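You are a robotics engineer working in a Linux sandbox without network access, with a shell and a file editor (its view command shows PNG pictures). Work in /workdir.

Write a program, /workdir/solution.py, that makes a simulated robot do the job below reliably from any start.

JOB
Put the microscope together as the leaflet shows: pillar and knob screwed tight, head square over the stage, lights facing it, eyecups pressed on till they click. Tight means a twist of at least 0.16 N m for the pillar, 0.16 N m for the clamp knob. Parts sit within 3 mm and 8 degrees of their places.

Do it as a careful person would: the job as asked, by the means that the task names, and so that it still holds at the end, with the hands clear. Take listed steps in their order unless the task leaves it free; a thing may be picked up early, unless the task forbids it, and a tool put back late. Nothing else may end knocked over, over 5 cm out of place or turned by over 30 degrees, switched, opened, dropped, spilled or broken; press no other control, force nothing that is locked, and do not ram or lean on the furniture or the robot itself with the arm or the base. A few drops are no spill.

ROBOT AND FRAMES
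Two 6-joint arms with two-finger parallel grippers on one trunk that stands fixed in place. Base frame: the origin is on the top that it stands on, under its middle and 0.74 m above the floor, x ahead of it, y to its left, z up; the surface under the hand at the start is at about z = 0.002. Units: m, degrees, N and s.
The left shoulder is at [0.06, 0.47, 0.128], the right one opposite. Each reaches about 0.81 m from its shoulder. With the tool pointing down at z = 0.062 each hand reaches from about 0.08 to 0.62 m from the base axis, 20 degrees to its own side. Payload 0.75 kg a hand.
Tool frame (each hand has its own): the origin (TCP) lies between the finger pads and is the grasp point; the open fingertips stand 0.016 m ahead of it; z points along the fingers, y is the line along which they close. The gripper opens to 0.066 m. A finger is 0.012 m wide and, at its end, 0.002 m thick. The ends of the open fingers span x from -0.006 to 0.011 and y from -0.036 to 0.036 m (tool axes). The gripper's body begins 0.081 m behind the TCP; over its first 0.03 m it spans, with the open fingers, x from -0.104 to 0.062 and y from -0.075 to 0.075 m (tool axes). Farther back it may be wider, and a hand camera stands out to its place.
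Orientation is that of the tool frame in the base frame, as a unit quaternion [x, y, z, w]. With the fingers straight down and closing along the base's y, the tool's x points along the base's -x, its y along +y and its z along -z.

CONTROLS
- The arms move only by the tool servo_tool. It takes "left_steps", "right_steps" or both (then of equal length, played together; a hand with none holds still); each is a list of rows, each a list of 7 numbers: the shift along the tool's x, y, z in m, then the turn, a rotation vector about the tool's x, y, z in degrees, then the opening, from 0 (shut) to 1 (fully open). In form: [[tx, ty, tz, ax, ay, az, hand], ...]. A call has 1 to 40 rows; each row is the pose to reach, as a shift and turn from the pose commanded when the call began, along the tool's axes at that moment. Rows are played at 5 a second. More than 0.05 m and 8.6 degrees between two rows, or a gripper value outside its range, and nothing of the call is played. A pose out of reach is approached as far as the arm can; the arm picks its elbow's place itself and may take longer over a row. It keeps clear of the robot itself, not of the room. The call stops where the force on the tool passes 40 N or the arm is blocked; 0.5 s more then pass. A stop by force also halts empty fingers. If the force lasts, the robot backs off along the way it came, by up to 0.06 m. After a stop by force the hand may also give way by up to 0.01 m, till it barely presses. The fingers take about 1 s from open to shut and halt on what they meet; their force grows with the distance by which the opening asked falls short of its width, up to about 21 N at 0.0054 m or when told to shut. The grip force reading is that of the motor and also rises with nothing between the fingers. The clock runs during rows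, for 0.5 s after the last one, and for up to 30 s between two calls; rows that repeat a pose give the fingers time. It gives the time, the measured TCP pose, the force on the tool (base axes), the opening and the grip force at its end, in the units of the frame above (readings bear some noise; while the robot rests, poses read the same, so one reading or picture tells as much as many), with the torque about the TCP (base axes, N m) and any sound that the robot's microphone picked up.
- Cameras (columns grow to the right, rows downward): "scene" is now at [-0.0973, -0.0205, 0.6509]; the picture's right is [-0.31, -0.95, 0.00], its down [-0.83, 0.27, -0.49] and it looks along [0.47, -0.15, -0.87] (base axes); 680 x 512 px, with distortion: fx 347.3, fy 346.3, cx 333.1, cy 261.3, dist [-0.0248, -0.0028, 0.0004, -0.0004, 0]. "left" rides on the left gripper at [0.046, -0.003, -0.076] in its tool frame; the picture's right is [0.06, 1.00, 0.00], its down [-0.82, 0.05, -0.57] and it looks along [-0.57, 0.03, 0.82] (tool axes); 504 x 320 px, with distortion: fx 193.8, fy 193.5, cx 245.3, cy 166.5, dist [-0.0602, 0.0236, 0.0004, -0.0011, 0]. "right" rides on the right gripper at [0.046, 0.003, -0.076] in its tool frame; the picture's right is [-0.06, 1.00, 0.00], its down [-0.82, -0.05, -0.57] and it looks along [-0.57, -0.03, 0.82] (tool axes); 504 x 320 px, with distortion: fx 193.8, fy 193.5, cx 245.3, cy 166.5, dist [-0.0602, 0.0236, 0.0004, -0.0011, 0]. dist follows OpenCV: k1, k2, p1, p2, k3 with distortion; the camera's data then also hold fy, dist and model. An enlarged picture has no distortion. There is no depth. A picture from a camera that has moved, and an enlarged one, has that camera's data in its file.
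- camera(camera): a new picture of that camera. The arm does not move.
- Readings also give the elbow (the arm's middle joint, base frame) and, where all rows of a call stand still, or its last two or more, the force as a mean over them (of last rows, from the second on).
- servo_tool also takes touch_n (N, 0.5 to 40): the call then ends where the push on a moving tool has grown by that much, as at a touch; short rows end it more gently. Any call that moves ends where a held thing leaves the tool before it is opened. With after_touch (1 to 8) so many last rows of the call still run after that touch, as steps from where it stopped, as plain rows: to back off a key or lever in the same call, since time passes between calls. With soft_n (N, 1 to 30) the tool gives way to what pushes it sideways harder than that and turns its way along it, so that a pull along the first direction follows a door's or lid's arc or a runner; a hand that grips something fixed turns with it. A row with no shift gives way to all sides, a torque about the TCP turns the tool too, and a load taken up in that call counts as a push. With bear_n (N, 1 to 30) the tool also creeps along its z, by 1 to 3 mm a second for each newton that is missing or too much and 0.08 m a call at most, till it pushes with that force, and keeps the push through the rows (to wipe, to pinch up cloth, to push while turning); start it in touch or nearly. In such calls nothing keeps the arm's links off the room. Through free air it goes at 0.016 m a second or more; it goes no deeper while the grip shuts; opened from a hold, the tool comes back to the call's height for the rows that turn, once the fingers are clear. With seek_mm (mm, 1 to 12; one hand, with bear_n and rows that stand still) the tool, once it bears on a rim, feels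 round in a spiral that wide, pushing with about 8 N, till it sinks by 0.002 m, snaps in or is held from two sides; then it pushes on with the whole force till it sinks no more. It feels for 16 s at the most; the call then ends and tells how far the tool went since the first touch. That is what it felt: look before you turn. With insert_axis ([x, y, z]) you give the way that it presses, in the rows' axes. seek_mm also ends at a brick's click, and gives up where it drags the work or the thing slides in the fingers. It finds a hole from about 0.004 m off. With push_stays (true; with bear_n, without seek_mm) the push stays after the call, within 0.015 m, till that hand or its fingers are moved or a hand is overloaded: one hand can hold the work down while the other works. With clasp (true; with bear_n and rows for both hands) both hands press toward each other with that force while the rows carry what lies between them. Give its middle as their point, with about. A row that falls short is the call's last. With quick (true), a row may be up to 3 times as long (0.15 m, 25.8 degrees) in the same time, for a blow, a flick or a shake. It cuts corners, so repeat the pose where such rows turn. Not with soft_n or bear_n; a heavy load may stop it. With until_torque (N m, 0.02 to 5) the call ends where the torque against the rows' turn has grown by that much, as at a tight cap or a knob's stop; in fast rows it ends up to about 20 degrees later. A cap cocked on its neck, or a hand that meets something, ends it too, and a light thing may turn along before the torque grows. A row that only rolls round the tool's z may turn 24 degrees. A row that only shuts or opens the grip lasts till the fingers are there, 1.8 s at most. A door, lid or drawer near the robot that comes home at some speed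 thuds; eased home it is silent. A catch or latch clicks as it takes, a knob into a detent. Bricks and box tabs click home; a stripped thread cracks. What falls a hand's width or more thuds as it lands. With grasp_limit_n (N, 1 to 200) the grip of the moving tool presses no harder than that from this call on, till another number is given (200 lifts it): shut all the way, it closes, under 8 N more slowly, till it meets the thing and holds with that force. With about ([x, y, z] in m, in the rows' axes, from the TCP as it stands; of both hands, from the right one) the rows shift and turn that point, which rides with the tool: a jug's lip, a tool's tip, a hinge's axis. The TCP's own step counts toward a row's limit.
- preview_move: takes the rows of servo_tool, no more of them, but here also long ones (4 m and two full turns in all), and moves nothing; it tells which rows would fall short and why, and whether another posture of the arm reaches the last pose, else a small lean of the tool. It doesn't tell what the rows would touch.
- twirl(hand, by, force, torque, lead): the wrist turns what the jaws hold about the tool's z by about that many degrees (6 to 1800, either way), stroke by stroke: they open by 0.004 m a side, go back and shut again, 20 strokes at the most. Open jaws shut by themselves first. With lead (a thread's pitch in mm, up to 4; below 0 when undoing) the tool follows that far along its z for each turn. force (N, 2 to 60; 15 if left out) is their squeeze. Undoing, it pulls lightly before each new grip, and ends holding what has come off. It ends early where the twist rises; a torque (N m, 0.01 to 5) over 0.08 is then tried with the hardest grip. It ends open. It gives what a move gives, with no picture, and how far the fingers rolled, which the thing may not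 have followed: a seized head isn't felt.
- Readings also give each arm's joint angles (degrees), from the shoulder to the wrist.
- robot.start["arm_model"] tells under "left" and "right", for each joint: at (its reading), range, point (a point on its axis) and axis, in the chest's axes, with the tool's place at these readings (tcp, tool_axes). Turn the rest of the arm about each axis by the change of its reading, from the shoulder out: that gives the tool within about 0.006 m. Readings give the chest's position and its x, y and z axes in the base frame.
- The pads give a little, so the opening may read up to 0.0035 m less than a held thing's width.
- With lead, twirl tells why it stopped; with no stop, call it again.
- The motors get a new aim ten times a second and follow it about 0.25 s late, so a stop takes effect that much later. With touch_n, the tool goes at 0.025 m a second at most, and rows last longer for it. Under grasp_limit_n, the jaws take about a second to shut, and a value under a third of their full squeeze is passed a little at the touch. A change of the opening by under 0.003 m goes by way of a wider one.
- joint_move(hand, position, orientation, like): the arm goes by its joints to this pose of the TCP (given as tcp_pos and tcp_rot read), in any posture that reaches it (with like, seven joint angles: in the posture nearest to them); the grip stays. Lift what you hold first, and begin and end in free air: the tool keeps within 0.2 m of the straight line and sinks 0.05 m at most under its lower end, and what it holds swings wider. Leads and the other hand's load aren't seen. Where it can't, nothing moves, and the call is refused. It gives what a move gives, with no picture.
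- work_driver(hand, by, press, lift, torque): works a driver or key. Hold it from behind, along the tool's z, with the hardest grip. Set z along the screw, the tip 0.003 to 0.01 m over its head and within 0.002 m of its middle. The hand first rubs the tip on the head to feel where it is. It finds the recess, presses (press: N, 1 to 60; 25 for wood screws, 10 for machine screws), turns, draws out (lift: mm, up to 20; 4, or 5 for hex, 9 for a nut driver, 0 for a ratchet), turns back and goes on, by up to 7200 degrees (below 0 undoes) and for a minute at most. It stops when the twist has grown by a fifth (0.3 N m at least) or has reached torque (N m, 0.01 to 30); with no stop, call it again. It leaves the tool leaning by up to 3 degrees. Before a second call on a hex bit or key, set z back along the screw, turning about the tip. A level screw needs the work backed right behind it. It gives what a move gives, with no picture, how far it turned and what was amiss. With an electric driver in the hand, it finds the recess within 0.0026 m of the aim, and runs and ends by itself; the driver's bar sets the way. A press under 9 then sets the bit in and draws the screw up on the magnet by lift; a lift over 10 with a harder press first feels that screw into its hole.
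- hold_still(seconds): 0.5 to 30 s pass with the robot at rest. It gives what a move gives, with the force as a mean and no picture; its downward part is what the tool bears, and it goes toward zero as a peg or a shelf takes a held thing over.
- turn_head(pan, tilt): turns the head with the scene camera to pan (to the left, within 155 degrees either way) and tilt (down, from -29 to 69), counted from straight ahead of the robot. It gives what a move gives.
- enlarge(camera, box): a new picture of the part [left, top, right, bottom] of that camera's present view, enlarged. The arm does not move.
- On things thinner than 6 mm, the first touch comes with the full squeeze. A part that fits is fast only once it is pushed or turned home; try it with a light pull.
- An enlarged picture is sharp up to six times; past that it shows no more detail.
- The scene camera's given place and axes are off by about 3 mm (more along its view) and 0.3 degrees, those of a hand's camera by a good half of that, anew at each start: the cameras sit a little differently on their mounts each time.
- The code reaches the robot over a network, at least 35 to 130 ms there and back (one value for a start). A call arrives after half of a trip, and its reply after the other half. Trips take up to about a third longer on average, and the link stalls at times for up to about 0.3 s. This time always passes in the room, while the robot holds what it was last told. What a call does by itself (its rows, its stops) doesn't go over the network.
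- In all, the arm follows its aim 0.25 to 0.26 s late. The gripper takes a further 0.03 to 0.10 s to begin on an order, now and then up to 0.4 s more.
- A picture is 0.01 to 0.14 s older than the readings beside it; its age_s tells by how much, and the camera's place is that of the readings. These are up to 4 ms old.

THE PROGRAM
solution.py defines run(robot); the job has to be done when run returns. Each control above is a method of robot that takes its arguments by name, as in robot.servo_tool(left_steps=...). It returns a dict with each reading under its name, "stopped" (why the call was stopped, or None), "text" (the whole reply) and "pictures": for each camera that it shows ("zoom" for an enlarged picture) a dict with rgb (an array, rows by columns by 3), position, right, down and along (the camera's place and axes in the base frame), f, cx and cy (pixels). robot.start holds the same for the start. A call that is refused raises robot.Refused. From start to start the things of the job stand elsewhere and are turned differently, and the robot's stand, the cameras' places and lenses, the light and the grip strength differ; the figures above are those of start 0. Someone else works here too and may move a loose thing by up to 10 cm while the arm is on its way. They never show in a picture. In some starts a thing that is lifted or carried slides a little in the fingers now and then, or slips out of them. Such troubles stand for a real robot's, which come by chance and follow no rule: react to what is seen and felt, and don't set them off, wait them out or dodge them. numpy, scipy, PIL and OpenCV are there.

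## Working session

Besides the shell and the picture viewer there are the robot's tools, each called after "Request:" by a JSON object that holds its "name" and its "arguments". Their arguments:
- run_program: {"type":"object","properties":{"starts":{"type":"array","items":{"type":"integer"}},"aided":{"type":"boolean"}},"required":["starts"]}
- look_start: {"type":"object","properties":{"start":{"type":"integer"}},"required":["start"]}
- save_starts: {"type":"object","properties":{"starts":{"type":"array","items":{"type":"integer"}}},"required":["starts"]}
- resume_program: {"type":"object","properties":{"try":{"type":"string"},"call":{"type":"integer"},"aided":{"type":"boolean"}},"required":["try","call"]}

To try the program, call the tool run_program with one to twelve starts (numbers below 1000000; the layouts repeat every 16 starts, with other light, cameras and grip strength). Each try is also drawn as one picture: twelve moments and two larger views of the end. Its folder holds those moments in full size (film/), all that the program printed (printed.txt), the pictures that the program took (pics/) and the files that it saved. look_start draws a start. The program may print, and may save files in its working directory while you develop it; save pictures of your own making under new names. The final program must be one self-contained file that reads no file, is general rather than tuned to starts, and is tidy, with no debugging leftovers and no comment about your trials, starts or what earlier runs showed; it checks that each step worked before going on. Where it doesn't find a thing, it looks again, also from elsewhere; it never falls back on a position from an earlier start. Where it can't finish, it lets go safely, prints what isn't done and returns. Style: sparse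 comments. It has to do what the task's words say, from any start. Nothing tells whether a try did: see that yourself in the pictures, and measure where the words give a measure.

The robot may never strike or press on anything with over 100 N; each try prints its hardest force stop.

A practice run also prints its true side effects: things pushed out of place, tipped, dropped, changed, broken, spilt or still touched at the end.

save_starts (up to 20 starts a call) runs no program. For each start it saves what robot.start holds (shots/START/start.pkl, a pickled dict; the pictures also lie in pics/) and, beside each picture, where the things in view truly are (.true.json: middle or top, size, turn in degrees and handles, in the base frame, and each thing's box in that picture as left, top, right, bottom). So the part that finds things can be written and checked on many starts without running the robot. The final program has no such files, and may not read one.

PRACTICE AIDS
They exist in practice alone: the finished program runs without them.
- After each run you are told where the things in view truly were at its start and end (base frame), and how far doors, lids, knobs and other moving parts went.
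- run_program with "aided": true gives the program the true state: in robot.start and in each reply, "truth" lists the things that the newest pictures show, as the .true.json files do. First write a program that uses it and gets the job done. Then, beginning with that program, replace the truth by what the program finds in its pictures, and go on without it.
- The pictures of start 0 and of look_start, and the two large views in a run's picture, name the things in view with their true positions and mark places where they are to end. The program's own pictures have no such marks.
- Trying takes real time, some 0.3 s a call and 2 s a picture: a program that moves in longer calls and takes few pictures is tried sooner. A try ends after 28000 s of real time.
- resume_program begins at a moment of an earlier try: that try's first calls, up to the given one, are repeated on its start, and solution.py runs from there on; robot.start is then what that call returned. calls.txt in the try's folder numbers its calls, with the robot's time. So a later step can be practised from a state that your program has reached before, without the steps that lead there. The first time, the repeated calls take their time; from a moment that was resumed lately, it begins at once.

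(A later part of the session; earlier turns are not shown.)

```bash
cd /workdir; cat src/i_bench.py
```

```text
# ---------------------------------------------------------------- seeing the bench

AREA = (0.04, 0.62, -0.6, 0.27)
SIGHT = (-0.05, 0.76, -0.68, 0.36)
PARK = {'left': (0.27, 0.45, 0.3), 'right': (0.27, -0.56, 0.3)}
LOOKOUTS = [('right', 0.24, -0.46), ('right', 0.44, -0.42), ('right', 0.2, -0.22), ('left', 0.26, 0.2), ('right', 0.42, -0.16)]
BASE_DOUBT = doubt((1, 1, 0.1), (0.05, 0.05, 0.5))


class Lost(Trouble):
    def __init__(self, part, how='is not where it was'):
        super().__init__(f'the {part.kind} {how}')
        self.part = part


def stack_doubts(host):
    """How a fitted part and those that carry it may have moved on one another."""
    if host.parent is None:
        return {host: BASE_DOUBT} if host.mesh else {}
    swivel = host.T[:3, :3] @ vec(0, STUD - STAGE, 0) * MM if host.kind == 'bracket' else np.zeros(3)
    return {host: doubt(0.5, (0.5, 0.5, 2.5), pivot=swivel)} | stack_doubts(host.parent)


def held_doubt(arm, slip=1.0):
    """How a part can have moved between the fingers."""
    pivot = apply(arm.T, vec(0, 0, 0.01)) - arm.held.T[:3, 3]
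    return doubt(vec(2.5 * slip, 0.3, 2.5 * slip), vec(0.4, 6 * slip, 0.6), arm.T, pivot)


def find_slip(arm, views, others):
    """Tells whether the views show the held part better after a slide between the fingers, and takes that up."""
    part, before = arm.held, arm.held.local
    weights = [np.sqrt(colour_share(view, part, others)[1] + 0.01) for view in views]
    score = lambda: np.average([quality(view, part, others) for view in views], weights=weights)
    best = (score() + 0.05, before)
    for turn, x, z in itertools.product(range(-45, 46, 15), (-0.006, 0, 0.006), (0, 0.006, 0.012)):
        part.local = shift(x, 0, z) @ turned(before, EY, turn, vec(0, 0, 0.008))
        fit(views, [part], {part: held_doubt(arm)}, others, (5, 3, 1.5), most=100)
        best = max(best, (score() - abs(turn) / 1000, part.local), key=lambda b: b[0])
    part.local = best[1]
    return best[1] is not before


def pointing_down(side, place):
    place = vec(*place)
    return pose(tool_axes(-EZ, level(heading(place - SHOULDER[side]) + 90)), place)


def corners(body):
    return apply(body.T, body.mesh.points[::5])


def blot(image, top, bodies):
    for body in bodies:
        hull = cv2.convexHull(top.project(apply(body.T, body.mesh.points)).astype(np.int32))
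        cv2.fillConvexPoly(image, hull, 0)
        cv2.polylines(image, [hull], True, 0, 9)
    return image


def leaflet_dots(top, bodies):
    """Points on the sheets that lean against the wall, and on the wall behind them."""
    rgb = top.rgb
    paper = (np.ptp(rgb, axis=2) < 0.2 * rgb.max(2)).astype(np.uint8)
    paper = cv2.morphologyEx(paper, cv2.MORPH_CLOSE, np.ones((9, 9)))
    paper = blot(paper, top, [b for b in bodies if b.kind in ('base', 'head', 'bracket', 'pillar')])
    paper = cv2.morphologyEx(paper, cv2.MORPH_OPEN, np.ones((60, 50)))
    labels = cv2.connectedComponents(paper)[1]
    paper = np.isin(labels, labels[0][labels[0] > 0])
    paper[int((SIGHT[1] - 0.36) * MAP_SCALE):] = False
    u = np.arange(0, paper.shape[1], 5)
    u = u[paper[:, u].any(0)]
    if not len(u):
        return np.zeros((0, 3))
    feet = np.column_stack([SIGHT[1] - (len(paper) - paper[::-1, u].argmax(0)) / MAP_SCALE, SIGHT[3] - u / MAP_SCALE, 0 * u])
    sheets = feet[:, None] + np.linspace(0, 1, 60)[:, None] * vec(0.16, 0, 0.27)
    wall = np.stack(np.meshgrid(np.percentile(feet[:, 0], 50) + 0.16, np.arange(-0.7, 0.5, 0.01), np.arange(0, 0.6, 0.01)), -1)
    return np.vstack([sheets.reshape(-1, 3), wall.reshape(-1, 3)])


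def neighbour_dots(top):
    """Points round the instruments and the shelf that line the wall on the next desk, to the right of the mat."""
    r, g, b = np.moveaxis(top.rgb, 2, 0)
    v, u = np.nonzero(cv2.morphologyEx(((g > 1.25 * r) & (g > b)).astype(np.uint8), cv2.MORPH_OPEN, np.ones((25, 25))))
    if not len(u):
        return np.zeros((0, 3))
    corner = vec(SIGHT[1] - v.max() / MAP_SCALE, SIGHT[3] - u.max() / MAP_SCALE, 0)
    return corner + Mesh(block((315, -350, 0), (560, -55, 95), ROBOT), block((440, -350, 0), (560, -50, 450), ROBOT)).dots(8 * MM)


def bare_spots(top, bodies):
    """Places on the table, each with the distance to the nearest edge that is not one of these bodies'."""
    smooth = cv2.GaussianBlur(top.rgb, (0, 0), 1.2)
    slope = np.linalg.norm(np.dstack([cv2.Sobel(smooth, -1, *d) for d in ((1, 0), (0, 1))]), axis=2)
    plain = (blot(slope, top, bodies) < 0.25) & top.seen
    clear = cv2.distanceTransform(plain.astype(np.uint8), cv2.DIST_L2, 5) / MAP_SCALE
    places = np.array([(x, y, 0) for x in np.arange(0.1, 0.5, 0.02) for y in np.arange(-0.5, 0.11, 0.02)])
    u, v = top.project(places).astype(int).T
    return places, clear[v, u]


class Bench:
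    """Keeps track of the parts and the hands by what the cameras show."""

    def __init__(self, robot):
        self.robot = robot
        self.arms = {side: Arm(robot, side) for side in ('right', 'left')}
        self.missing = [Body(MESHES[kind], kind=kind) for kind, n in COUNT.items() for _ in range(n)]
        self.base = self.missing[0]
        self.parts, self.inspected, self.shunned, self.walls, self.scene = [], [], [], np.zeros((0, 3)), None

    def loose(self):
        return [p for p in self.parts if p.parent is None and p.kind in PINCHES]

    def room(self, *without):
        return Room([p for p in self.parts if p not in without], self.walls, self.scene.T[:3, 3], self.shunned)

    def robot_bodies(self, whole=False):
        return [Body(MAST)] + [b for arm in self.arms.values() for b in [arm.hand] + arm.fingers + (arm.links() if whole else [])]

    def carry(self, arm, T):
        load = apply(arm.held.local, arm.held.mesh.skin[::3]) if arm.held else np.zeros((0, 3))
        arm.follow(arm.paced(route(self.room(arm.held), arm, T, load), 0.03 if arm.held else 0.04))

    def park(self, arm):
        T = pointing_down(arm.side, PARK[arm.side])
        if norm(arm.T[:3, 3] - T[:3, 3]) > 0.05:
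            self.carry(arm, T)

    def take_turn(self, arm):
        for other in self.arms.values():
            if other is not arm:
                self.park(other)
        if not arm.calibrated:
            self.calibrate(arm)

    def chart(self):
        views = [self.scene.view(balance=not self.parts)]
        x0, x1, y0, y1 = AREA
        box = zoom_box(views[0], np.array([[x, y, z] for x in (x0, x1) for y in (y0, y1) for z in (0, 0.1)]), 0)
        return views + self.scene.tiles(box, 3, 3)

    def survey(self):
        """Clears the view, finds the parts, and corrects the scene camera's place by them."""
        for arm in self.arms.values():
            out = arm.T[:3, 3] - SHOULDER[arm.side]
            lifted = SHOULDER[arm.side] * (1, 1, 0) + level(heading(out)) * min(norm(out[:2]), 0.38) + EZ * max(0.3, arm.T[2, 3])
            stations = [arm.near(pointing_down(arm.side, p)) for p in (lifted, PARK[arm.side])]
            arm.follow(arm.paced([arm.q] + stations, 0.04))
        for pan, tilt in (-22, 56), (-32, 52), (-12, 60):
            self.robot.turn_head(pan=pan, tilt=tilt)
            self.scene = Eye(self.robot, 'scene', self.robot.camera(camera='scene')['pictures']['scene'])
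            views = self.chart()
            top = map_of(views, SIGHT)
            self.find(top, AREA)
            if self.base in self.parts:
                break
        else:
            raise Trouble('the base was not found')
        free = {p: lying_doubt(p) for p in self.parts}
        free[self.base], free[self.scene] = doubt((6, 6, 0.1), (0.05, 0.05, 5)), doubt(4, 0.4)
        fit(views[1:] + self.scene.zoom(corners(self.base)), self.parts, free, reaches=(3, 2, 1.2, 1))
        top = map_of(views, SIGHT)
        self.find_all(top)
        self.walls = np.vstack([leaflet_dots(top, self.parts), neighbour_dots(top)])
        self.spots = bare_spots(top, self.parts)

    def find(self, top, area, **how):
        """Takes up those of the missing parts that the map shows."""
        wanted = [p for p in self.missing if p.parent is None]
        if wanted:
            for body in detect(top, [p.kind for p in wanted], self.parts + self.robot_bodies(), area, **how):
                part = next(p for p in self.missing if p.kind == body.kind and p.parent is None)
                part.T = resting('base', EZ, heading(body.T[:3, 0]), body.middle, TABLE) if part is self.base else body.T
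                self.parts += [p for p in self.missing if p.rides_on(part)]
                self.missing = [p for p in self.missing if p not in self.parts]

    def find_all(self, top, area=SIGHT):
        """Looks for the missing parts where they were, as they stand, as they lie after a fall, on the base and by the mast."""
        self.find(top, area, guesses=self.guesses())
        self.find(top, area, ups=FALLEN)
        if self.base in self.parts:
            x, y, _ = self.base.middle
            ups = {kind: USUAL[kind] + FALLEN.get(kind, []) for kind in PINCHES}
            self.find(top, (x - 0.1, x + 0.1, y - 0.1, y + 0.1), ups=ups, floor=0.021)
        tucked = [resting('plate', EZ, 0, level(a) * d * MM) for a in range(-130, 131, 10) for d in (34, 42, 50, 58)]
        self.find(top, area, ups={}, guesses=[('plate', T, 0.0) for T in tucked])

    def guesses(self):
        return [(p.kind, p.T, 0.01) for p in self.missing if p.local[:3, 3].any()]

    def forget(self, part):
        part.attach(None)
        self.missing += [p for p in self.parts if p.rides_on(part)]
        self.parts = [p for p in self.parts if p not in self.missing]
        self.inspected = [p for p in self.inspected if p in self.parts]

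    def strays(self, view, least, parts):
        """The parts that the view should show plainly, but does not."""
        others = self.parts + self.robot_bodies(whole=True)
        return [p for p in parts if colour_share(view, p, others)[1] > (0.3 if p is self.base else 0.8) and quality(view, p, others) < least]

    def watch(self):
        for part in self.strays(self.scene.view(), 0.3, self.loose() + [self.base]):
            raise Lost(part)

    def verify(self, top, parts, doubts, least=0.5):
        """Follows the parts that have moved a little, and forgets those that are gone."""
        for part in self.strays(top, 0.65, parts):
            fit([top], list(doubts(part)), doubts(part), self.parts, (5, 3, 1.5))
        for part in self.strays(top, least, parts):
            self.forget(part)

    def review(self):
        """Looks the bench over again, and finds the parts that are no longer where they were."""
        for arm in self.arms.values():
            self.park(arm)
        top = map_of(self.chart(), SIGHT)
        self.verify(top, [self.base] * (self.base in self.parts), lambda part: {part: BASE_DOUBT / 4})
        if self.base in self.missing:
            self.find(top, SIGHT, guesses=self.guesses())
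        self.verify(top, [p for p in self.parts if p.parent and p.rides_on(self.base)], stack_doubts, 0.35)
        self.verify(top, [p for p in self.parts if p.parent is None and p is not self.base], lambda part: {part: 4 * lying_doubt(part)})
        self.find_all(top)
        self.spots = bare_spots(top, self.parts)

    def search(self, kind):
        """Looks for a part with the hands' cameras, from one place after another."""
        part = next(p for p in self.missing if p.kind == kind)
        aim = part.middle if part.local[:3, 3].any() else vec(0.35, -0.15, 0)
        for side, x, y in sorted(LOOKOUTS, key=lambda at: abs(norm(aim[:2] - at[1:]) - 0.22)):
            arm = self.arms[side]
            T = pose(tool_axes(-EZ, level(heading(aim - (x, y, 0)) + 90)), (x, y, 0.3))
            if arm.held or arm.joints(T) is None:
                continue
            self.take_turn(arm)
            arm.opening = WIDEST
            self.carry(arm, T)
            views = [arm.eye.view()]
            views += arm.eye.tiles([0, 0, *views[0].size], 2, 2)
            self.align(arm, views[0])
            self.find_all(map_of(views, SIGHT))
            if sum(p.kind == kind for p in self.missing) == 0 or part in self.parts:
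                return
        raise Trouble(f'the {kind} is nowhere to be seen')

    def calibrate(self, arm):
        """Finds where the hand truly is, from over the table, and where its camera sits on it."""
        aim = self.base.middle if arm.side == 'right' else vec(0.24, 0.1, 0)
        arm.opening = WIDEST
        self.carry(arm, pointing_down(arm.side, aim * (1, 1, 0) + (0, -0.04 if arm.side == 'right' else 0.04, 0.24)))
        wide = arm.eye.view(balance=True)
        tips = np.vstack([apply(f.T, np.array([[0, 0, 0.016], [0, 0, -0.02]])) for f in arm.fingers])
        fit(arm.eye.zoom(tips, 25), arm.fingers, {arm.eye: doubt(1.5, 0.1)}, reaches=(3, 2, 1))
        covariance = self.align(arm, wide)[1]
        if covariance is None:
            raise Trouble(f'the {arm.side} camera does not show the parts')
        arm.learn(covariance)
        arm.calibrated = True

    def sight(self, arm, views, landmarks, subjects, reaches, priors):
        """Fits the hand and the subjects, allowing for small errors in the landmarks' places."""
        loose = {b: doubt(2, 2) if b.kind == 'light' else doubt(0.8, 0.5) for b in landmarks if b not in subjects and b is not self.base}
        kept = {b: b.local for b in loose}
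        share, covariance = fit(views, [b for b in dict.fromkeys([*subjects, *landmarks]) if b.mesh], {arm.hand: arm.doubt()} | subjects | loose,
                                self.parts + self.robot_bodies(), reaches, priors, most=160)
        for b, local in kept.items():
            b.local = local
        return share, covariance[:6, :6]

    def align(self, arm, view):
        """Corrects the hand's pose by all that its camera shows."""
        shown = [p for p in self.parts if not p.rides_on(arm.hand) and view.shows(view.project(p.middle), -40)]
        prior, best = arm.T, (0.0, arm.T, None)
        root, chance = np.linalg.cholesky(np.linalg.inv(arm.doubt())), np.random.default_rng(0)
        reaches = (10, 5, 2.5, 1.5) if arm.calibrated else (25, 15, 8, 4, 2)
        for attempt in range(12 if shown else 0):
            arm.hand.T = moved(prior, root @ chance.normal(size=6) * (attempt > 0))
            share, covariance = self.sight(arm, [view], shown, {}, reaches, {arm.hand: prior})
            best = max(best, (share, arm.T, covariance), key=lambda b: b[0])
            if best[0] > (0.6 if arm.calibrated else 0.7) - 0.02 * attempt:
                break
        arm.hand.T = best[1] if best[0] > 0.35 else prior
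        return shown, best[2] if best[0] > 0.35 else None

    def portrait(self, part):
        """The scene camera's view of a resting part, for use when a hand hides it."""
        views = self.scene.zoom(corners(part), 14)
        for view in views:
            view.robot_then = [Body(b.mesh, b.T) for b in self.robot_bodies(whole=True)]
        return views

    def inspect(self, part):
        """Finds how high a part lies, by looking at it from a second place."""
        for arm in sorted(self.arms.values(), key=lambda arm: norm(part.middle - SHOULDER[arm.side]) + 0.15 * (arm.side == 'left')):
            out = (part.middle - SHOULDER[arm.side]) * (1, 1, 0)
            T = pointing_down(arm.side, SHOULDER[arm.side] * (1, 1, 0) + unit(out) * np.clip(norm(out) - 0.04, 0.2, 0.47) + EZ * 0.2)
            if arm.joints(T) is not None:
                self.take_turn(arm)
                earlier = self.portrait(part)
                self.carry(arm, T)
                self.look(arm, {part: lying_doubt(part) / 9}, corners(part), earlier)
                break
        self.inspected.append(part)

    def look(self, arm, subjects, focus, earlier=None, least=0.42):
        """Fits the hand and the subjects (a dict of their information matrices) to close views of the focus points."""
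        wide = arm.eye.view()
        close = arm.eye.zoom(focus, 25)
        far = self.scene.zoom(focus, 14) if earlier is None else earlier
        priors = {b: b.local for b in [arm.hand, self.scene, *subjects]}
        shown = self.align(arm, wide)[0]
        views, others = [wide] + close + far, self.parts + self.robot_bodies()
        for light in (b for b in subjects if b.kind == 'light'):
            find_side(light, subjects[light], views, others)
            priors[light] = light.local
        fit([wide] + far, list(subjects), subjects, others, (8, 5, 3), priors)
        parallax = {self.scene: doubt(0.1, 0.1, pivot=self.base.middle - self.scene.T[:3, 3])} if far else {}
        covariance = self.sight(arm, views, shown, subjects | parallax, (3, 1.8, 1), priors)[1]
        score = lambda body: max(quality(v, body, others) for v in views if not v.robot_then)
        if arm.held in subjects and score(arm.held) < 0.72 and find_slip(arm, [wide] + far, others):
            priors[arm.held] = arm.held.local
            covariance = self.sight(arm, views, shown, subjects | parallax, (3, 1.8, 1), priors)[1]
        scores = {b: score(b) for b in subjects}
        lost = [b for k, b in enumerate(subjects) if scores[b] < (0.3 if k else least)]
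        if lost:
            for b, local in priors.items():
                b.local = local
            raise Lost(lost[0])
        arm.learn(covariance)
        return scores
```

```bash
cd /workdir; cat src/j_hands.py
```

```text
# ---------------------------------------------------------------- picking and placing

LEAN = {'pillar': 0, 'knob': 0, 'eyecup': 16, 'eyepiece': 23, 'head': 16, 'bracket': 16}
DETOUR, DRAG = 2.0, 0.05


class Misjudged(Exception):
    pass


def distance(a, b):
    return cKDTree(apply(a.T, a.mesh.skin)).query(apply(b.T, b.mesh.skin[::3]))[0].min()


class Handler(Bench):
    def stops(self, part, room, side=None, room_wanted=1):
        """Poses in which the part may be put down for a while, upright or with that side up, each with a cost."""
        up = EZ if side is None else side
        span = np.linalg.norm(apply(resting(part.kind, up), part.mesh.points)[:, :2], axis=1).max()
        places, bare = self.spots
        free = np.array([room.free(np.array([p + EZ * z for z in (0.01, 0.04, 0.08)]), 16) for p in places])
        costs = room_wanted * ramp(free - span, 0.02 + 0.03 * room_wanted, 0.01) + 1.5 * ramp(bare - span, 0.012, -0.005)
        chosen = []
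        for k in np.argsort(costs):
            if bare[k] > 0.6 * span and free[k] > span + 0.012 and all(norm(places[k] - places[j]) > 0.035 for j in chosen):
                chosen.append(k)
        yaws = [0] if part.kind in ROUND and side is None else range(0, 360, 30)
        return [(costs[k], twins(part.kind, resting(part.kind, up, yaw, places[k], TABLE))) for k in chosen[:40] for yaw in yaws]

    def holds(self, part, cramped=False):
        """The holds (an arm and a grasp each) for a part as it lies, and those of them that serve to fit it."""
        holds = [(arm, grasp) for grasp in grasps(part, cramped) for arm in self.arms.values()]
        return holds, [(arm, grasp) for arm, grasp in holds if abs(grasp.lean) <= LEAN.get(part.kind, 180) and grasp.cost < MAKESHIFT]

    def plan(self, part, goals, without=()):
        """The cost of taking the part to one of the goals, the first move of that, and whether it is the only one."""
        room = self.room(part, *without)
        perches = [T @ pose(rot(EZ, a)) for T in goals for a in (90, 180, 270) if part.kind == 'light']
        start, end = Site(room, part, twins(part.kind, part.T)), Site(room, part, [raised(T, 2 * MM) for T in goals])
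        holds, last = self.holds(part)
        direct = best_move(start, end, last)
        plans = [(direct.cost, direct, True)]
        if direct.cost > DETOUR + 0.5 and best_move(start, Anywhere(), holds).arm:
            ways = [(self.stops(part, room, lying_up(part) if perches else None), last)] if not perches or part.T[2, 2] < 0.9 else []
            if perches:
                ways.append(([(1.0, [raised(T, 2 * MM)]) for T in perches], self.holds(Body(part.mesh, goals[0], kind=part.kind))[1]))
            for stops, onward in ways:
                limit = min(30, *(plan[0] - DETOUR for plan in plans))
                cost, move = best_detour(room, part, start, end, stops, holds, onward, limit)
                plans.append((cost + DETOUR, move, False))
        return min(plans, key=lambda plan: plan[0])

    def aside(self, part, cramped=False, hold=None):
        """A move that puts the part down in the open, upright if that can be done."""
        room = self.room(part)
        holds, last = self.holds(part, cramped)
        start = Anywhere() if hold else Site(room, part, twins(part.kind, part.T))
        last = [(arm, grasp) for arm, grasp in last if arm.side == 'right']
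        sides = [None] * (part.kind != 'light') + [part.side if hold else lying_up(part)] * (part.kind in ROUND + ('light',))
        for side in sides if hold or best_move(start, Anywhere(), holds).arm else []:
            stops = [(cost, poses) for cost, poses in self.stops(part, room, side, 3) if hold or norm(poses[0][:2, 3] - part.T[:2, 3]) > 0.07]
            move = best_detour(room, part, start, Anywhere(), stops, [hold] if hold else holds, last if side is None else holds)[1]
            if move.arm:
                return move
        return Move()

    def resting_on(self, part):
        """The loose parts that would be lifted along with this one."""
        way = cKDTree(np.vstack([apply(raised(part.T, h), part.mesh.skin) for h in (0.005, 0.01, 0.02, 0.035)]))
        return [p for p in self.loose() if p is not part and way.query(apply(p.T, p.mesh.skin), distance_upper_bound=0.01)[0].min() < 1.8 * MM]

    def graspable(self, part, cramped, without):
        site = Site(self.room(part, *without), part, twins(part.kind, part.T))
        return best_move(site, Anywhere(), self.holds(part, cramped)[0]).arm

    def in_the_way(self, part, spot, works):
        """The loose parts round a body without which a plan for the part works."""
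        near = sorted((p for p in self.loose() if p is not part and distance(p, spot) < 0.14), key=lambda p: distance(p, spot))
        if near and works(near):
            for group in [[p] for p in near[:4]] + [near[:k] for k in range(2, len(near) + 1)]:
                if works(group):
                    yield from group

    def approach(self, part, move):
        """Goes to the part, looks at it closely, and puts the open fingers round it."""
        arm, grasp = move.arm, move.grasp
        self.take_turn(arm)
        part.T, arm.opening, arm.grasp = move.start, grasp.opening, grasp
        self.intent, earlier = grasp.tool_at(part), self.portrait(part)
        self.carry(arm, backed(self.intent, grasp.standoff))
        self.watch()
        for distance in (grasp.standoff, 0.018):
            arm.settle(backed(grasp.tool_at(part), distance), 2.5)
            self.look(arm, stack_doubts(part) if part.parent else {part: lying_doubt(part) * 2}, corners(part), earlier, 0.5)
            if max(apart(part.kind, part.T, move.start) / 0.012, angle(part.T[2, :3], move.start[2, :3]) / 20) > 1:
                raise Misjudged
        T = grasp.tool_at(part)
        arm.settle(backed(T, 0.018), min(2.5, (grasp.opening - grasp.width) / MM / 4))
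        arm.glide(backed(T, 0.006), 0.006)
        arm.settle(backed(T, 0.005), 1.2)
        arm.glide(T, 0.003, touching=True)

    def pick(self, part, move):
        arm, grasp = move.arm, move.grasp
        self.approach(part, move)
        arm.grip(0)
        if not 0.87 * grasp.width - 0.002 < arm.width < grasp.width + 0.003:
            raise Lost(part, 'was missed')
        part.side = lying_up(part)
        part.attach(arm.hand)
        closing = part.local[1, :3] * (1, 1, 0) if part.kind in ROUND + ('light',) else grasp.closing
        point, R = apply(part.local, grasp.point * MM), swing(part.local[:3, :3] @ closing, EY)
        part.local, arm.held = pose(R, point * (1, 0, 1) - R @ point) @ part.local, part

    def lift(self, arm, height):
        """Goes straight up that far, or as far as the arm can."""
        for share in (1, 0.75, 0.5, 0.25):
            if arm.line(arm.T, raised(arm.T, share * height), -3):
                return arm.glide(raised(arm.T, share * height), 0.008, touching=True)

    def hover(self, arm, host, seat, height):
        """Holds the part over its seat on the host, as both cameras see them."""
        part = arm.held
        target = lambda h: raised(host.T @ seat, h) @ inv(part.local)
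        self.intent = target(0)
        self.carry(arm, target(height + 0.012))
        if not host.mesh:
            self.watch()
        for slip, h in ((1, height + 0.012), (0.15, height), (0.1, height)):
            arm.settle(target(h), 2)
            focus = np.vstack([corners(part), apply(host.T @ seat, part.mesh.points[::5])])
            self.look(arm, {part: held_doubt(arm, slip)} | stack_doubts(host), focus)
            d = gap(arm.T, target(h))
            if (h == height or not host.mesh) and norm(d[:2]) < 3 * MM and np.degrees(norm(d[3:])) < 2.5:
                break
        q = arm.joints(target(4 * MM), 0)
        fingers, rest = (0, 0) if q is None else self.room(part).around(arm, q, (arm.grasp.opening, arm.width), TABLE - 1.5 * MM)
        if fingers < 0.9 * MM or rest < 3 * MM:
            raise Trouble(f'the {part.kind} sits badly in the fingers')

    def lower(self, arm, host, seat, entry, rest=0.0, newtons=5):
        """Lets the part down past the rim at the entry height; gives the height at which it came to rest."""
        part = arm.held
        target = lambda h: raised(host.T @ seat, h) @ inv(part.local)
        height = lambda: part.T[2, 3] - (host.T @ seat)[2, 3]
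        arm.glide(target(entry + 0.005), 0.006)
        arm.settle(target(entry + 0.004), 0.9 if host.mesh else 2, part.local[:3, 3])
        goal, before = entry + 0.004, np.inf
        while goal > rest and (goal > entry or height() < goal + 2.5 * MM):
            goal = max(goal - 0.008, rest - 0.001)
            arm.glide(target(goal), 0.003, touching=True)
        while rest - 0.006 < height() < before - 1.5 * MM:
            before = height()
            arm.press(newtons)
        return height()

    def let_go(self, arm, parent=None):
        part, arm.held = arm.held, None
        part.attach(parent)
        arm.relax()
        arm.grip(arm.grasp.opening)
        self.back_off(arm)

    def back_off(self, arm):
        for share in (1, 0.75, 0.5):
            if arm.line(arm.T, backed(arm.T, share * arm.grasp.standoff), -3):
                return arm.glide(backed(arm.T, share * arm.grasp.standoff), 0.012)

    def set_down(self, arm, T):
        part, table, unsure = arm.held, Body(), 0.002
        try:
            self.hover(arm, table, T, 0.01)
        except Lost as lost:
            if lost.part is not part:
                raise
            unsure = 0.018
        if self.lower(arm, table, T, unsure, newtons=2) > unsure + 0.006:
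            raise Trouble(f'something is under the {part.kind}')
        self.let_go(arm)
        self.look(arm, {part: lying_doubt(part)}, corners(part), least=0.6)
        self.inspected.append(part)

    def drag(self, part):
        """Slides a flat part that cannot be pinched into the open, under the shut fingertips."""
        room, top, offers = self.room(part), part.middle + EZ * (apply(part.T, part.mesh.points)[:, 2].max() - part.middle[2]), []
        for arm, way, lean, yaw in itertools.product(self.arms.values(), map(level, range(0, 360, 20)), (0, 15, 30, 45), range(0, 360, 30)):
            T = backed(pose(tool_axes(rot(np.cross(EZ, way), lean) @ -EZ, level(yaw)), top + 0.024 * way), TIP * MM)
            stances = np.array([raised(T, 0.002), raised(T, 0.04), raised(shift(DRAG * way) @ T, 0.002)])
            q, outside = arm.reach(stances, 6), off_body(arm.side, stances).min()
            if outside > 0 and np.ptp(q, axis=0).max() < 45:
                ahead = room.free(apply(shift(DRAG * way) @ part.T, part.mesh.skin))
                offers.append((min(outside, ahead, *(min(room.around(arm, at, (0,))) for at in q)) - lean * 1e-5, arm, T, way))
        clear, arm, T, way = max(offers, key=lambda offer: offer[0], default=(0, None, None, None))
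        if clear < 2 * MM:
            raise Trouble(f'the {part.kind} cannot be taken')
        self.take_turn(arm)
        arm.opening, earlier = WIDEST, self.portrait(part)
        self.carry(arm, raised(T, 0.05))
        self.look(arm, {part: lying_doubt(part)}, corners(part), earlier, 0.3)
        T = shift((part.middle - top) * (1, 1, 0)) @ T
        arm.grip(0)
        arm.glide(raised(T, 0.006), 0.008)
        arm.settle(raised(T, 0.005), 1.2)
        arm.press(3)
        arm.press(3, 10, DRAG * way)
        arm.relax()
        self.lift(arm, 0.06)
        part.T = shift(DRAG * way) @ part.T
        self.review()

    def put_aside(self, arm):
        """Puts down what the hand holds, as it holds it now."""
        for drop in (0, 0.008, 0.02):
            grasp = copy(arm.grasp)
            grasp.tool = backed(inv(arm.held.local), drop)
            move = self.aside(arm.held, hold=(arm, grasp))
            if move.arm:
                return self.set_down(arm, raised(move.end, drop))
        raise Trouble(f'there is no place for the {arm.held.kind}')
```

```bash
cd /workdir; cat src/k_job.py
```

```text
# ---------------------------------------------------------------- the job

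TURNS = {'pillar': 3, 'knob': 6}
TWIST = {'pillar': 0.27, 'knob': 0.22}  # N m at which the tightening ends
WRIST = 160
MOST_SETBACKS, MOST_SHUFFLES, MOST_MOVES = 14, 12, 80


def place(x, y, z, yaw=0):
    return pose(rot(EZ, yaw), vec(x, y, z) * MM)


class Seat:
    """Where a part belongs on its host, and the heights over that at which it enters and at which it rests unforced."""

    def __init__(self, kind, below, local, entry, rest=0.0):
        self.kind, self.below, self.local, self.entry, self.rest = kind, below, local, entry * MM, rest * MM
        self.part, self.locked, self.turned = None, False, 0.0

    @property
    def fast(self):
        return self.part is not None and (self.locked or not self.rest)

    @property
    def T(self):
        return (self.below.part or self.below).T @ self.local

    @property
    def ideal(self):
        """The seat's pose when all that is below it stands square."""
        return self.below.ideal @ self.local if self.below else self.part.T

    def miss(self, part, ideal=False):
        """How far the part is off this seat: its shift, and its tilt and turn in degrees."""
        d = inv(self.ideal if ideal else self.T) @ part.T
        turn = 0 if self.kind in ROUND else wrap(2 * heading(d[:3, 0])) / 2 if self.kind == 'head' else heading(d[:3, 0])
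        return d[:3, 3], angle(d[:3, 2], EZ), turn

    def holds(self, part):
        offset, tilt, turn = self.miss(part)
        offset[2] -= np.clip(offset[2], -2.5 * MM, self.rest)
        offset[0] *= 0.2 if self.kind == 'bracket' else 1
        return norm(offset) < 2.6 * MM and tilt < 6 and abs(turn) < (20 if self.kind == 'light' else 7)

    def askew(self, mm):
        offset, _, turn = self.miss(self.part, ideal=True)
        return abs(offset[0]) > mm * MM or abs(turn) > 2 * mm


def seats_on(base):
    """The leaflet's steps, each a list of seats."""
    ground = Seat('base', None, None, 0)
    ground.part = base
    bracket = Seat('bracket', ground, place(0, STAGE, 115.3), 53)
    head = Seat('head', bracket, place(0, 0, -11.5), 42.3)
    eyepieces = [Seat('eyepiece', head, place(x, 0, 84.2), 18.8) for x in (-TUBE, TUBE)]
    return [[Seat('plate', ground, place(0, STAGE, 18.7), 2.5)],
            [Seat('light', ground, place(x, STAGE, 19.8, yaw), 9) for x, yaw in ((SOCKET, 180), (-SOCKET, 0))],
            [Seat('pillar', ground, place(0, STUD, 20.7), 10, 4.5)],
            [bracket], [Seat('knob', ground, place(0, STUD, 160), 9, 8)], [head], eyepieces,
            [Seat('eyecup', seat, place(0, 0, 32.8), 6.4, 3) for seat in eyepieces]]


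class Job(Handler):
    def __init__(self, robot):
        super().__init__(robot)
        self.steps = seats_on(self.base)
        self.seats = [seat for step in self.steps for seat in step]
        self.head = next(seat for seat in self.seats if seat.kind == 'head')
        self.intent, self.latest, self.squarings, self.shuffles = None, None, 0, 0

    def guesses(self):
        seats = [s for s in self.seats if not s.part and s.below.part in self.parts]
        return super().guesses() + [(s.kind, s.T, 0.15) for s in seats]

    def take_stock(self):
        """Notes which seats are filled."""
        for seat in self.seats:
            if seat.part and (seat.part.parent is None or not seat.below.part):
                seat.part.attach(None)
                seat.part = None
            if not seat.part and seat.below.part in self.parts:
                for part in self.loose():
                    if part.kind == seat.kind and seat.holds(part) and not seat.part:
                        part.attach(seat.below.part)
                        seat.part = part

    def regrip(self, arm, T, newtons):
        """Lets go of a screwed part, winds the wrist back, and takes hold again at this tool pose."""
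        arm.grip(arm.grasp.width + 0.011)
        arm.roll(-WRIST)
        arm.settle(pose(tool_axes(-EZ, arm.T[:3, 1]), T[:3, 3]), 1.3)
        arm.grip(0, newtons)

    def stroke(self, arm, seat, to, stride=23):
        """Turns the part along its thread; tells whether it met resistance."""
        before = arm.q[5]
        stopped = arm.roll(to, stride, until_torque=0.1)
        seat.turned += arm.q[5] - before
        arm.drags += [] if stopped else [arm.torque[2]]
        return stopped

    def catches(self, arm, seat):
        """Starts the thread, and tries it with a light pull."""
        self.stroke(arm, seat, WRIST, 12)
        T = arm.T
        arm.glide(raised(T, 0.004), 0.003, touching=True)
        caught = arm.T[2, 3] < T[2, 3] + 2.2 * MM
        arm.relax()
        return caught

    def tighten(self, arm, seat):
        """Turns on in small steps till the twist at rest stays high."""
        twists, start = [0, 0], arm.q[5]
        while arm.q[5] < start + 100 or np.mean(twists[-2:]) > 0.08:
            twists.append(arm.twist(4 if np.mean(twists[-2:]) < 0.05 else 1.5 if twists[-1] < 0.35 else 0))
            stalled = len(twists) > 14 and np.mean(twists[-12:]) > 0.2
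            if stalled or np.mean(twists[-3:]) > TWIST[seat.kind] and min(twists[-3:]) > 0.17:
                return True
            if len(twists) > 70:
                break
        seat.turned += arm.q[5] - start
        return False

    def screw(self, arm, seat):
        """Runs the part down its thread, stroke by stroke, and tightens it."""
        whole, stopped = 360 * TURNS[seat.kind], False
        grip = seat.T @ shift(0, 0, arm.grasp.tool[2, 3])
        for _ in range(TURNS[seat.kind] + 7):
            left = whole - seat.turned
            near = stopped or -40 < left < 50
            self.regrip(arm, raised(grip, max(left, 0) / whole * seat.rest), 200 if near else 8)
            if near and self.tighten(arm, seat):
                arm.grip(arm.grasp.opening)
                return True
            stopped = not near and self.stroke(arm, seat, min(WRIST, arm.q[5] + left - 35) if left > 0 else WRIST, 23 if left > 0 else 8)
        return False

    def click(self, arm):
        for newtons in (8, 12, 16):
            if not arm.clicked:
                arm.press(newtons)
        return arm.clicked

    def square(self, arm, seat):
        """Swings the head and the bracket square over the stage, by the seated part in the hand."""
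        part, head = arm.held, self.head
        arm.relax()
        for _ in range(3):
            self.look(arm, {part: held_doubt(arm, 0.2)} | stack_doubts(seat.below.part), np.vstack([corners(part), corners(head.part)]))
            if not head.askew(0.8):
                break
            offset, _, turn = head.miss(head.part, ideal=True)
            arm.settle(shift(-offset[0] * head.ideal[:3, 0]) @ turned(arm.T, EZ, -turn, head.part.T[:3, 3]), 0.7, part.local[:3, 3])

    def insert(self, arm, seat, goal):
        """Puts the held part into its seat, or on its thread."""
        part, host, screwed = arm.held, seat.below.part, seat.kind in SCREWED
        local = inv(host.T) @ goal
        if screwed:
            local = local @ pose(rot(EZ, arm.near(goal @ inv(part.local))[5] + WRIST - 10))
        height = lambda: seat.miss(part)[0][2]
        enough, snug = seat.rest + max(2.5 * MM, (seat.entry - seat.rest) / 2), seat.rest + 0.005
        for attempt in range(3):
            self.hover(arm, host, local, seat.entry + 0.008)
            if screwed and angle(part.local[:3, 2], -EZ) > 4.5 + len(self.shunned):
                raise Trouble(f'the {seat.kind} sits crooked in the fingers')
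            arm.clicked, seat.locked, seat.turned = False, False, 0.0
            self.lower(arm, host, local, seat.entry, seat.rest, 3 if screwed else 5)
            if attempt and height() > enough:
                arm.press(6, seek_mm=6)
            for newtons in (6, 12):
                if snug < height() < enough:
                    arm.press(newtons, seek_mm=6)
            down = height() < (enough if attempt == 2 else min(enough, snug))
            if down and (self.catches(arm, seat) if screwed else not seat.rest or self.click(arm)):
                return
            arm.relax()
            self.lift(arm, seat.entry + 0.012 - height())
        raise Trouble(f'the {seat.kind} does not go in')

    def fasten(self, arm, seat):
        """Screws, presses or swings the part home if it needs that, lets go, and looks whether it sits right."""
        part, seat.part = arm.held, arm.held
        if not seat.fast:
            seat.locked = self.screw(arm, seat) if seat.kind in SCREWED else self.click(arm)
        if seat is self.head or seat.kind == 'eyecup' and self.squarings:
            self.square(arm, seat)
        self.let_go(arm, seat.below.part)
        hanging, height = part.local, seat.miss(part)[0][2]
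        subjects = {part: doubt(0.4, 0.4) if seat.locked else doubt(2, 3)} | stack_doubts(seat.below.part)
        part.local = seat.local if seat.locked else raised(hanging, -np.clip(height - seat.rest, 0, None))
        try:
            self.look(arm, subjects, corners(part))
        except Lost:
            part.local = part.local if seat.locked else hanging
            self.look(arm, subjects, corners(part))
        if not seat.locked and not seat.holds(part):
            part.attach(None)
            raise Trouble(f'the {seat.kind} does not sit right')
        if not seat.fast:
            raise Trouble(f'the {seat.kind} is not fast yet')

    def refasten(self, seat):
        site = Site(self.room(seat.part), seat.part, twins(seat.kind, seat.part.T))
        move = best_move(site, Anywhere(), self.holds(seat.part)[1])
        if not move.arm:
            raise Trouble(f'the {seat.kind} cannot be taken')
        self.pick(seat.part, move)
        move.arm.clicked = False
        self.fasten(move.arm, seat)

    def size_up(self, part):
        if part not in self.inspected and (part.kind == 'light' or abs(part.T[2, 2]) < 0.9):
            self.inspect(part)

    def swap(self, part, seats):
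        """A move that puts the first light into the other socket, if the second one can then be fitted."""
        for taken in (s for s in self.seats if s.kind == part.kind == 'light' and s.part):
            first, before = taken.part, taken.part.T
            first.T = seats[0].T
            works = self.plan(part, [taken.T])[1].arm
            first.T = before
            _, move, direct = self.plan(first, [seats[0].T])
            if works and direct and move.arm:
                first.attach(None)
                taken.part = None
                return first, move, True
        return None

    def choose(self, seats):
        """The next move toward filling one of these empty seats: a part, its move, and whether that leads to a seat."""
        kind = seats[0].kind
        parts = sorted((p for p in self.loose() if p.kind == kind), key=lambda p: (p is not self.latest, len(self.resting_on(p))))
        for other in self.resting_on(parts[0]):
            self.size_up(other)
            move = self.aside(other)
            if move.arm:
                return other, move, False
        for part in parts:
            self.size_up(part)
            elsewhere = [s for s in seats if norm(s.miss(part)[0]) > 0.01] or seats
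            _, move, direct = self.plan(part, [T for s in elsewhere for T in twins(kind, s.T)])
            if move.arm:
                return part, move, direct
        goals = [T for s in seats for T in twins(kind, s.T)]
        for cramped, part in itertools.product((False, True), parts):
            if part is self.latest and not cramped:
                choice = self.swap(part, seats)
                if choice:
                    return choice
                others = self.in_the_way(part, Body(part.mesh, goals[0]), lambda gone: self.plan(part, goals, gone)[1].arm)
            else:
                others = itertools.chain([part], self.in_the_way(part, part, lambda gone: self.graspable(part, cramped, gone)))
            for other in others:
                move = self.aside(other, cramped)
                if move.arm:
                    return other, move, False
        if kind != 'plate':
            raise Trouble(f'the {kind} cannot be taken')
        return parts[0], Move(), False

    def next_move(self):
        """What to do next, as a method and its argument; None when all is done."""
        self.take_stock()
        for arm in self.arms.values():
            if arm.held:
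                return self.put_aside, arm
        if self.base in self.missing:
            return self.search, 'base'
        for seats in self.steps:
            for seat in seats:
                if seat.part and not seat.fast:
                    return self.refasten, seat
            if not all(seat.part for seat in seats):
                return self.fill, [seat for seat in seats if not seat.part]
        if self.head.askew(1.6 + 0.2 * self.squarings) and self.squarings < 4:
            self.squarings += 1
            return self.refasten, self.steps[-1][self.squarings % 2]
        return None

    def fill(self, seats):
        """Makes one move toward filling one of these seats."""
        if not any(p.kind == seats[0].kind for p in self.loose()):
            return self.search(seats[0].kind)
        part, move, direct = self.choose(seats)
        arm, self.shuffles = move.arm, 0 if direct else self.shuffles + 1
        if self.shuffles > MOST_SHUFFLES:
            raise Trouble(f'no way was found to bring the {seats[0].kind} to its place')
        if not arm:
            return self.drag(part)
        self.pick(part, move)
        self.latest = part
        self.lift(arm, max([0.03] + [s.entry + 0.012 for s in self.seats if s.below.part and norm(s.miss(part)[0]) < s.entry + 0.01 and s.kind == part.kind]))
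        seat = min(seats, key=lambda s: norm(s.T[:3, 3] - move.end[:3, 3]))
        if norm(seat.T[:3, 3] - move.end[:3, 3]) > 0.005:
            return self.set_down(arm, move.end)
        self.insert(arm, seat, raised(move.end, -2 * MM))
        if direct:
            return self.fasten(arm, seat)
        self.let_go(arm)
        self.look(arm, {part: doubt(2, 3)}, corners(part))

    def withdraw(self, arm):
        """Gets the hand clear after a setback, leaving a seated part where it is."""
        arm.read(self.robot.hold_still(seconds=0.5))
        part = arm.held
        seat = next((s for s in self.seats if part and s.part is part), None)
        if seat:
            self.let_go(arm, seat.below.part)
        elif part and arm.width > arm.grasp.width * 0.5 and arm.opening == 0:
            arm.relax()
            self.lift(arm, 0.065)
        elif arm.grasp and arm.T[2, 3] < 0.28:
            if part:
                arm.held = None
                self.forget(part)
            arm.relax()
            arm.grip(max(arm.opening, arm.grasp.opening))
            self.back_off(arm)

    def recover(self, trouble):
        if self.intent is not None:
            self.shunned.append(self.intent)
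        self.intent = None
        for arm in self.arms.values():
            self.withdraw(arm)
        lost = getattr(trouble, 'part', None)
        kept = [self.base] + [seat.part for seat in self.seats if seat.locked] + [arm.held for arm in self.arms.values()]
        if lost in self.parts and lost not in kept + [p.parent for p in self.parts]:
            self.forget(lost)
        self.review()

    def assemble(self):
        setbacks, trouble, checked = 0, None, False
        for _ in range(MOST_MOVES):
            try:
                if trouble:
                    self.recover(trouble)
                trouble = None
                move = self.next_move()
                if move:
                    checked = False
                    move[0](move[1])
                elif checked:
                    return
                else:
                    self.review()
                    checked = True
            except Misjudged:
                self.intent = None
            except (Trouble, self.robot.Refused) as error:
                print(f'Setback: {error}.')
                setbacks, trouble = setbacks + 1, error
                if setbacks > MOST_SETBACKS:
                    return

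    def leave(self):
        """Empties the hands and takes them away."""
        for arm in self.arms.values():
            for action in self.withdraw, self.put_aside, self.park:
                try:
                    if arm.held or action == self.park:
                        action(arm)
                except (Trouble, self.robot.Refused) as error:
                    print(f'While leaving: {error}.')


def run(robot):
    job = Job(robot)
    try:
        job.survey()
        job.assemble()
        job.leave()
    except (Trouble, robot.Refused) as error:
        print(f'Could not begin: {error}.')
    undone = [seat.kind for seat in job.seats if not seat.fast]
    print('Not fitted: ' + ', '.join(undone) + '.' if undone else 'The microscope is put together.')
```

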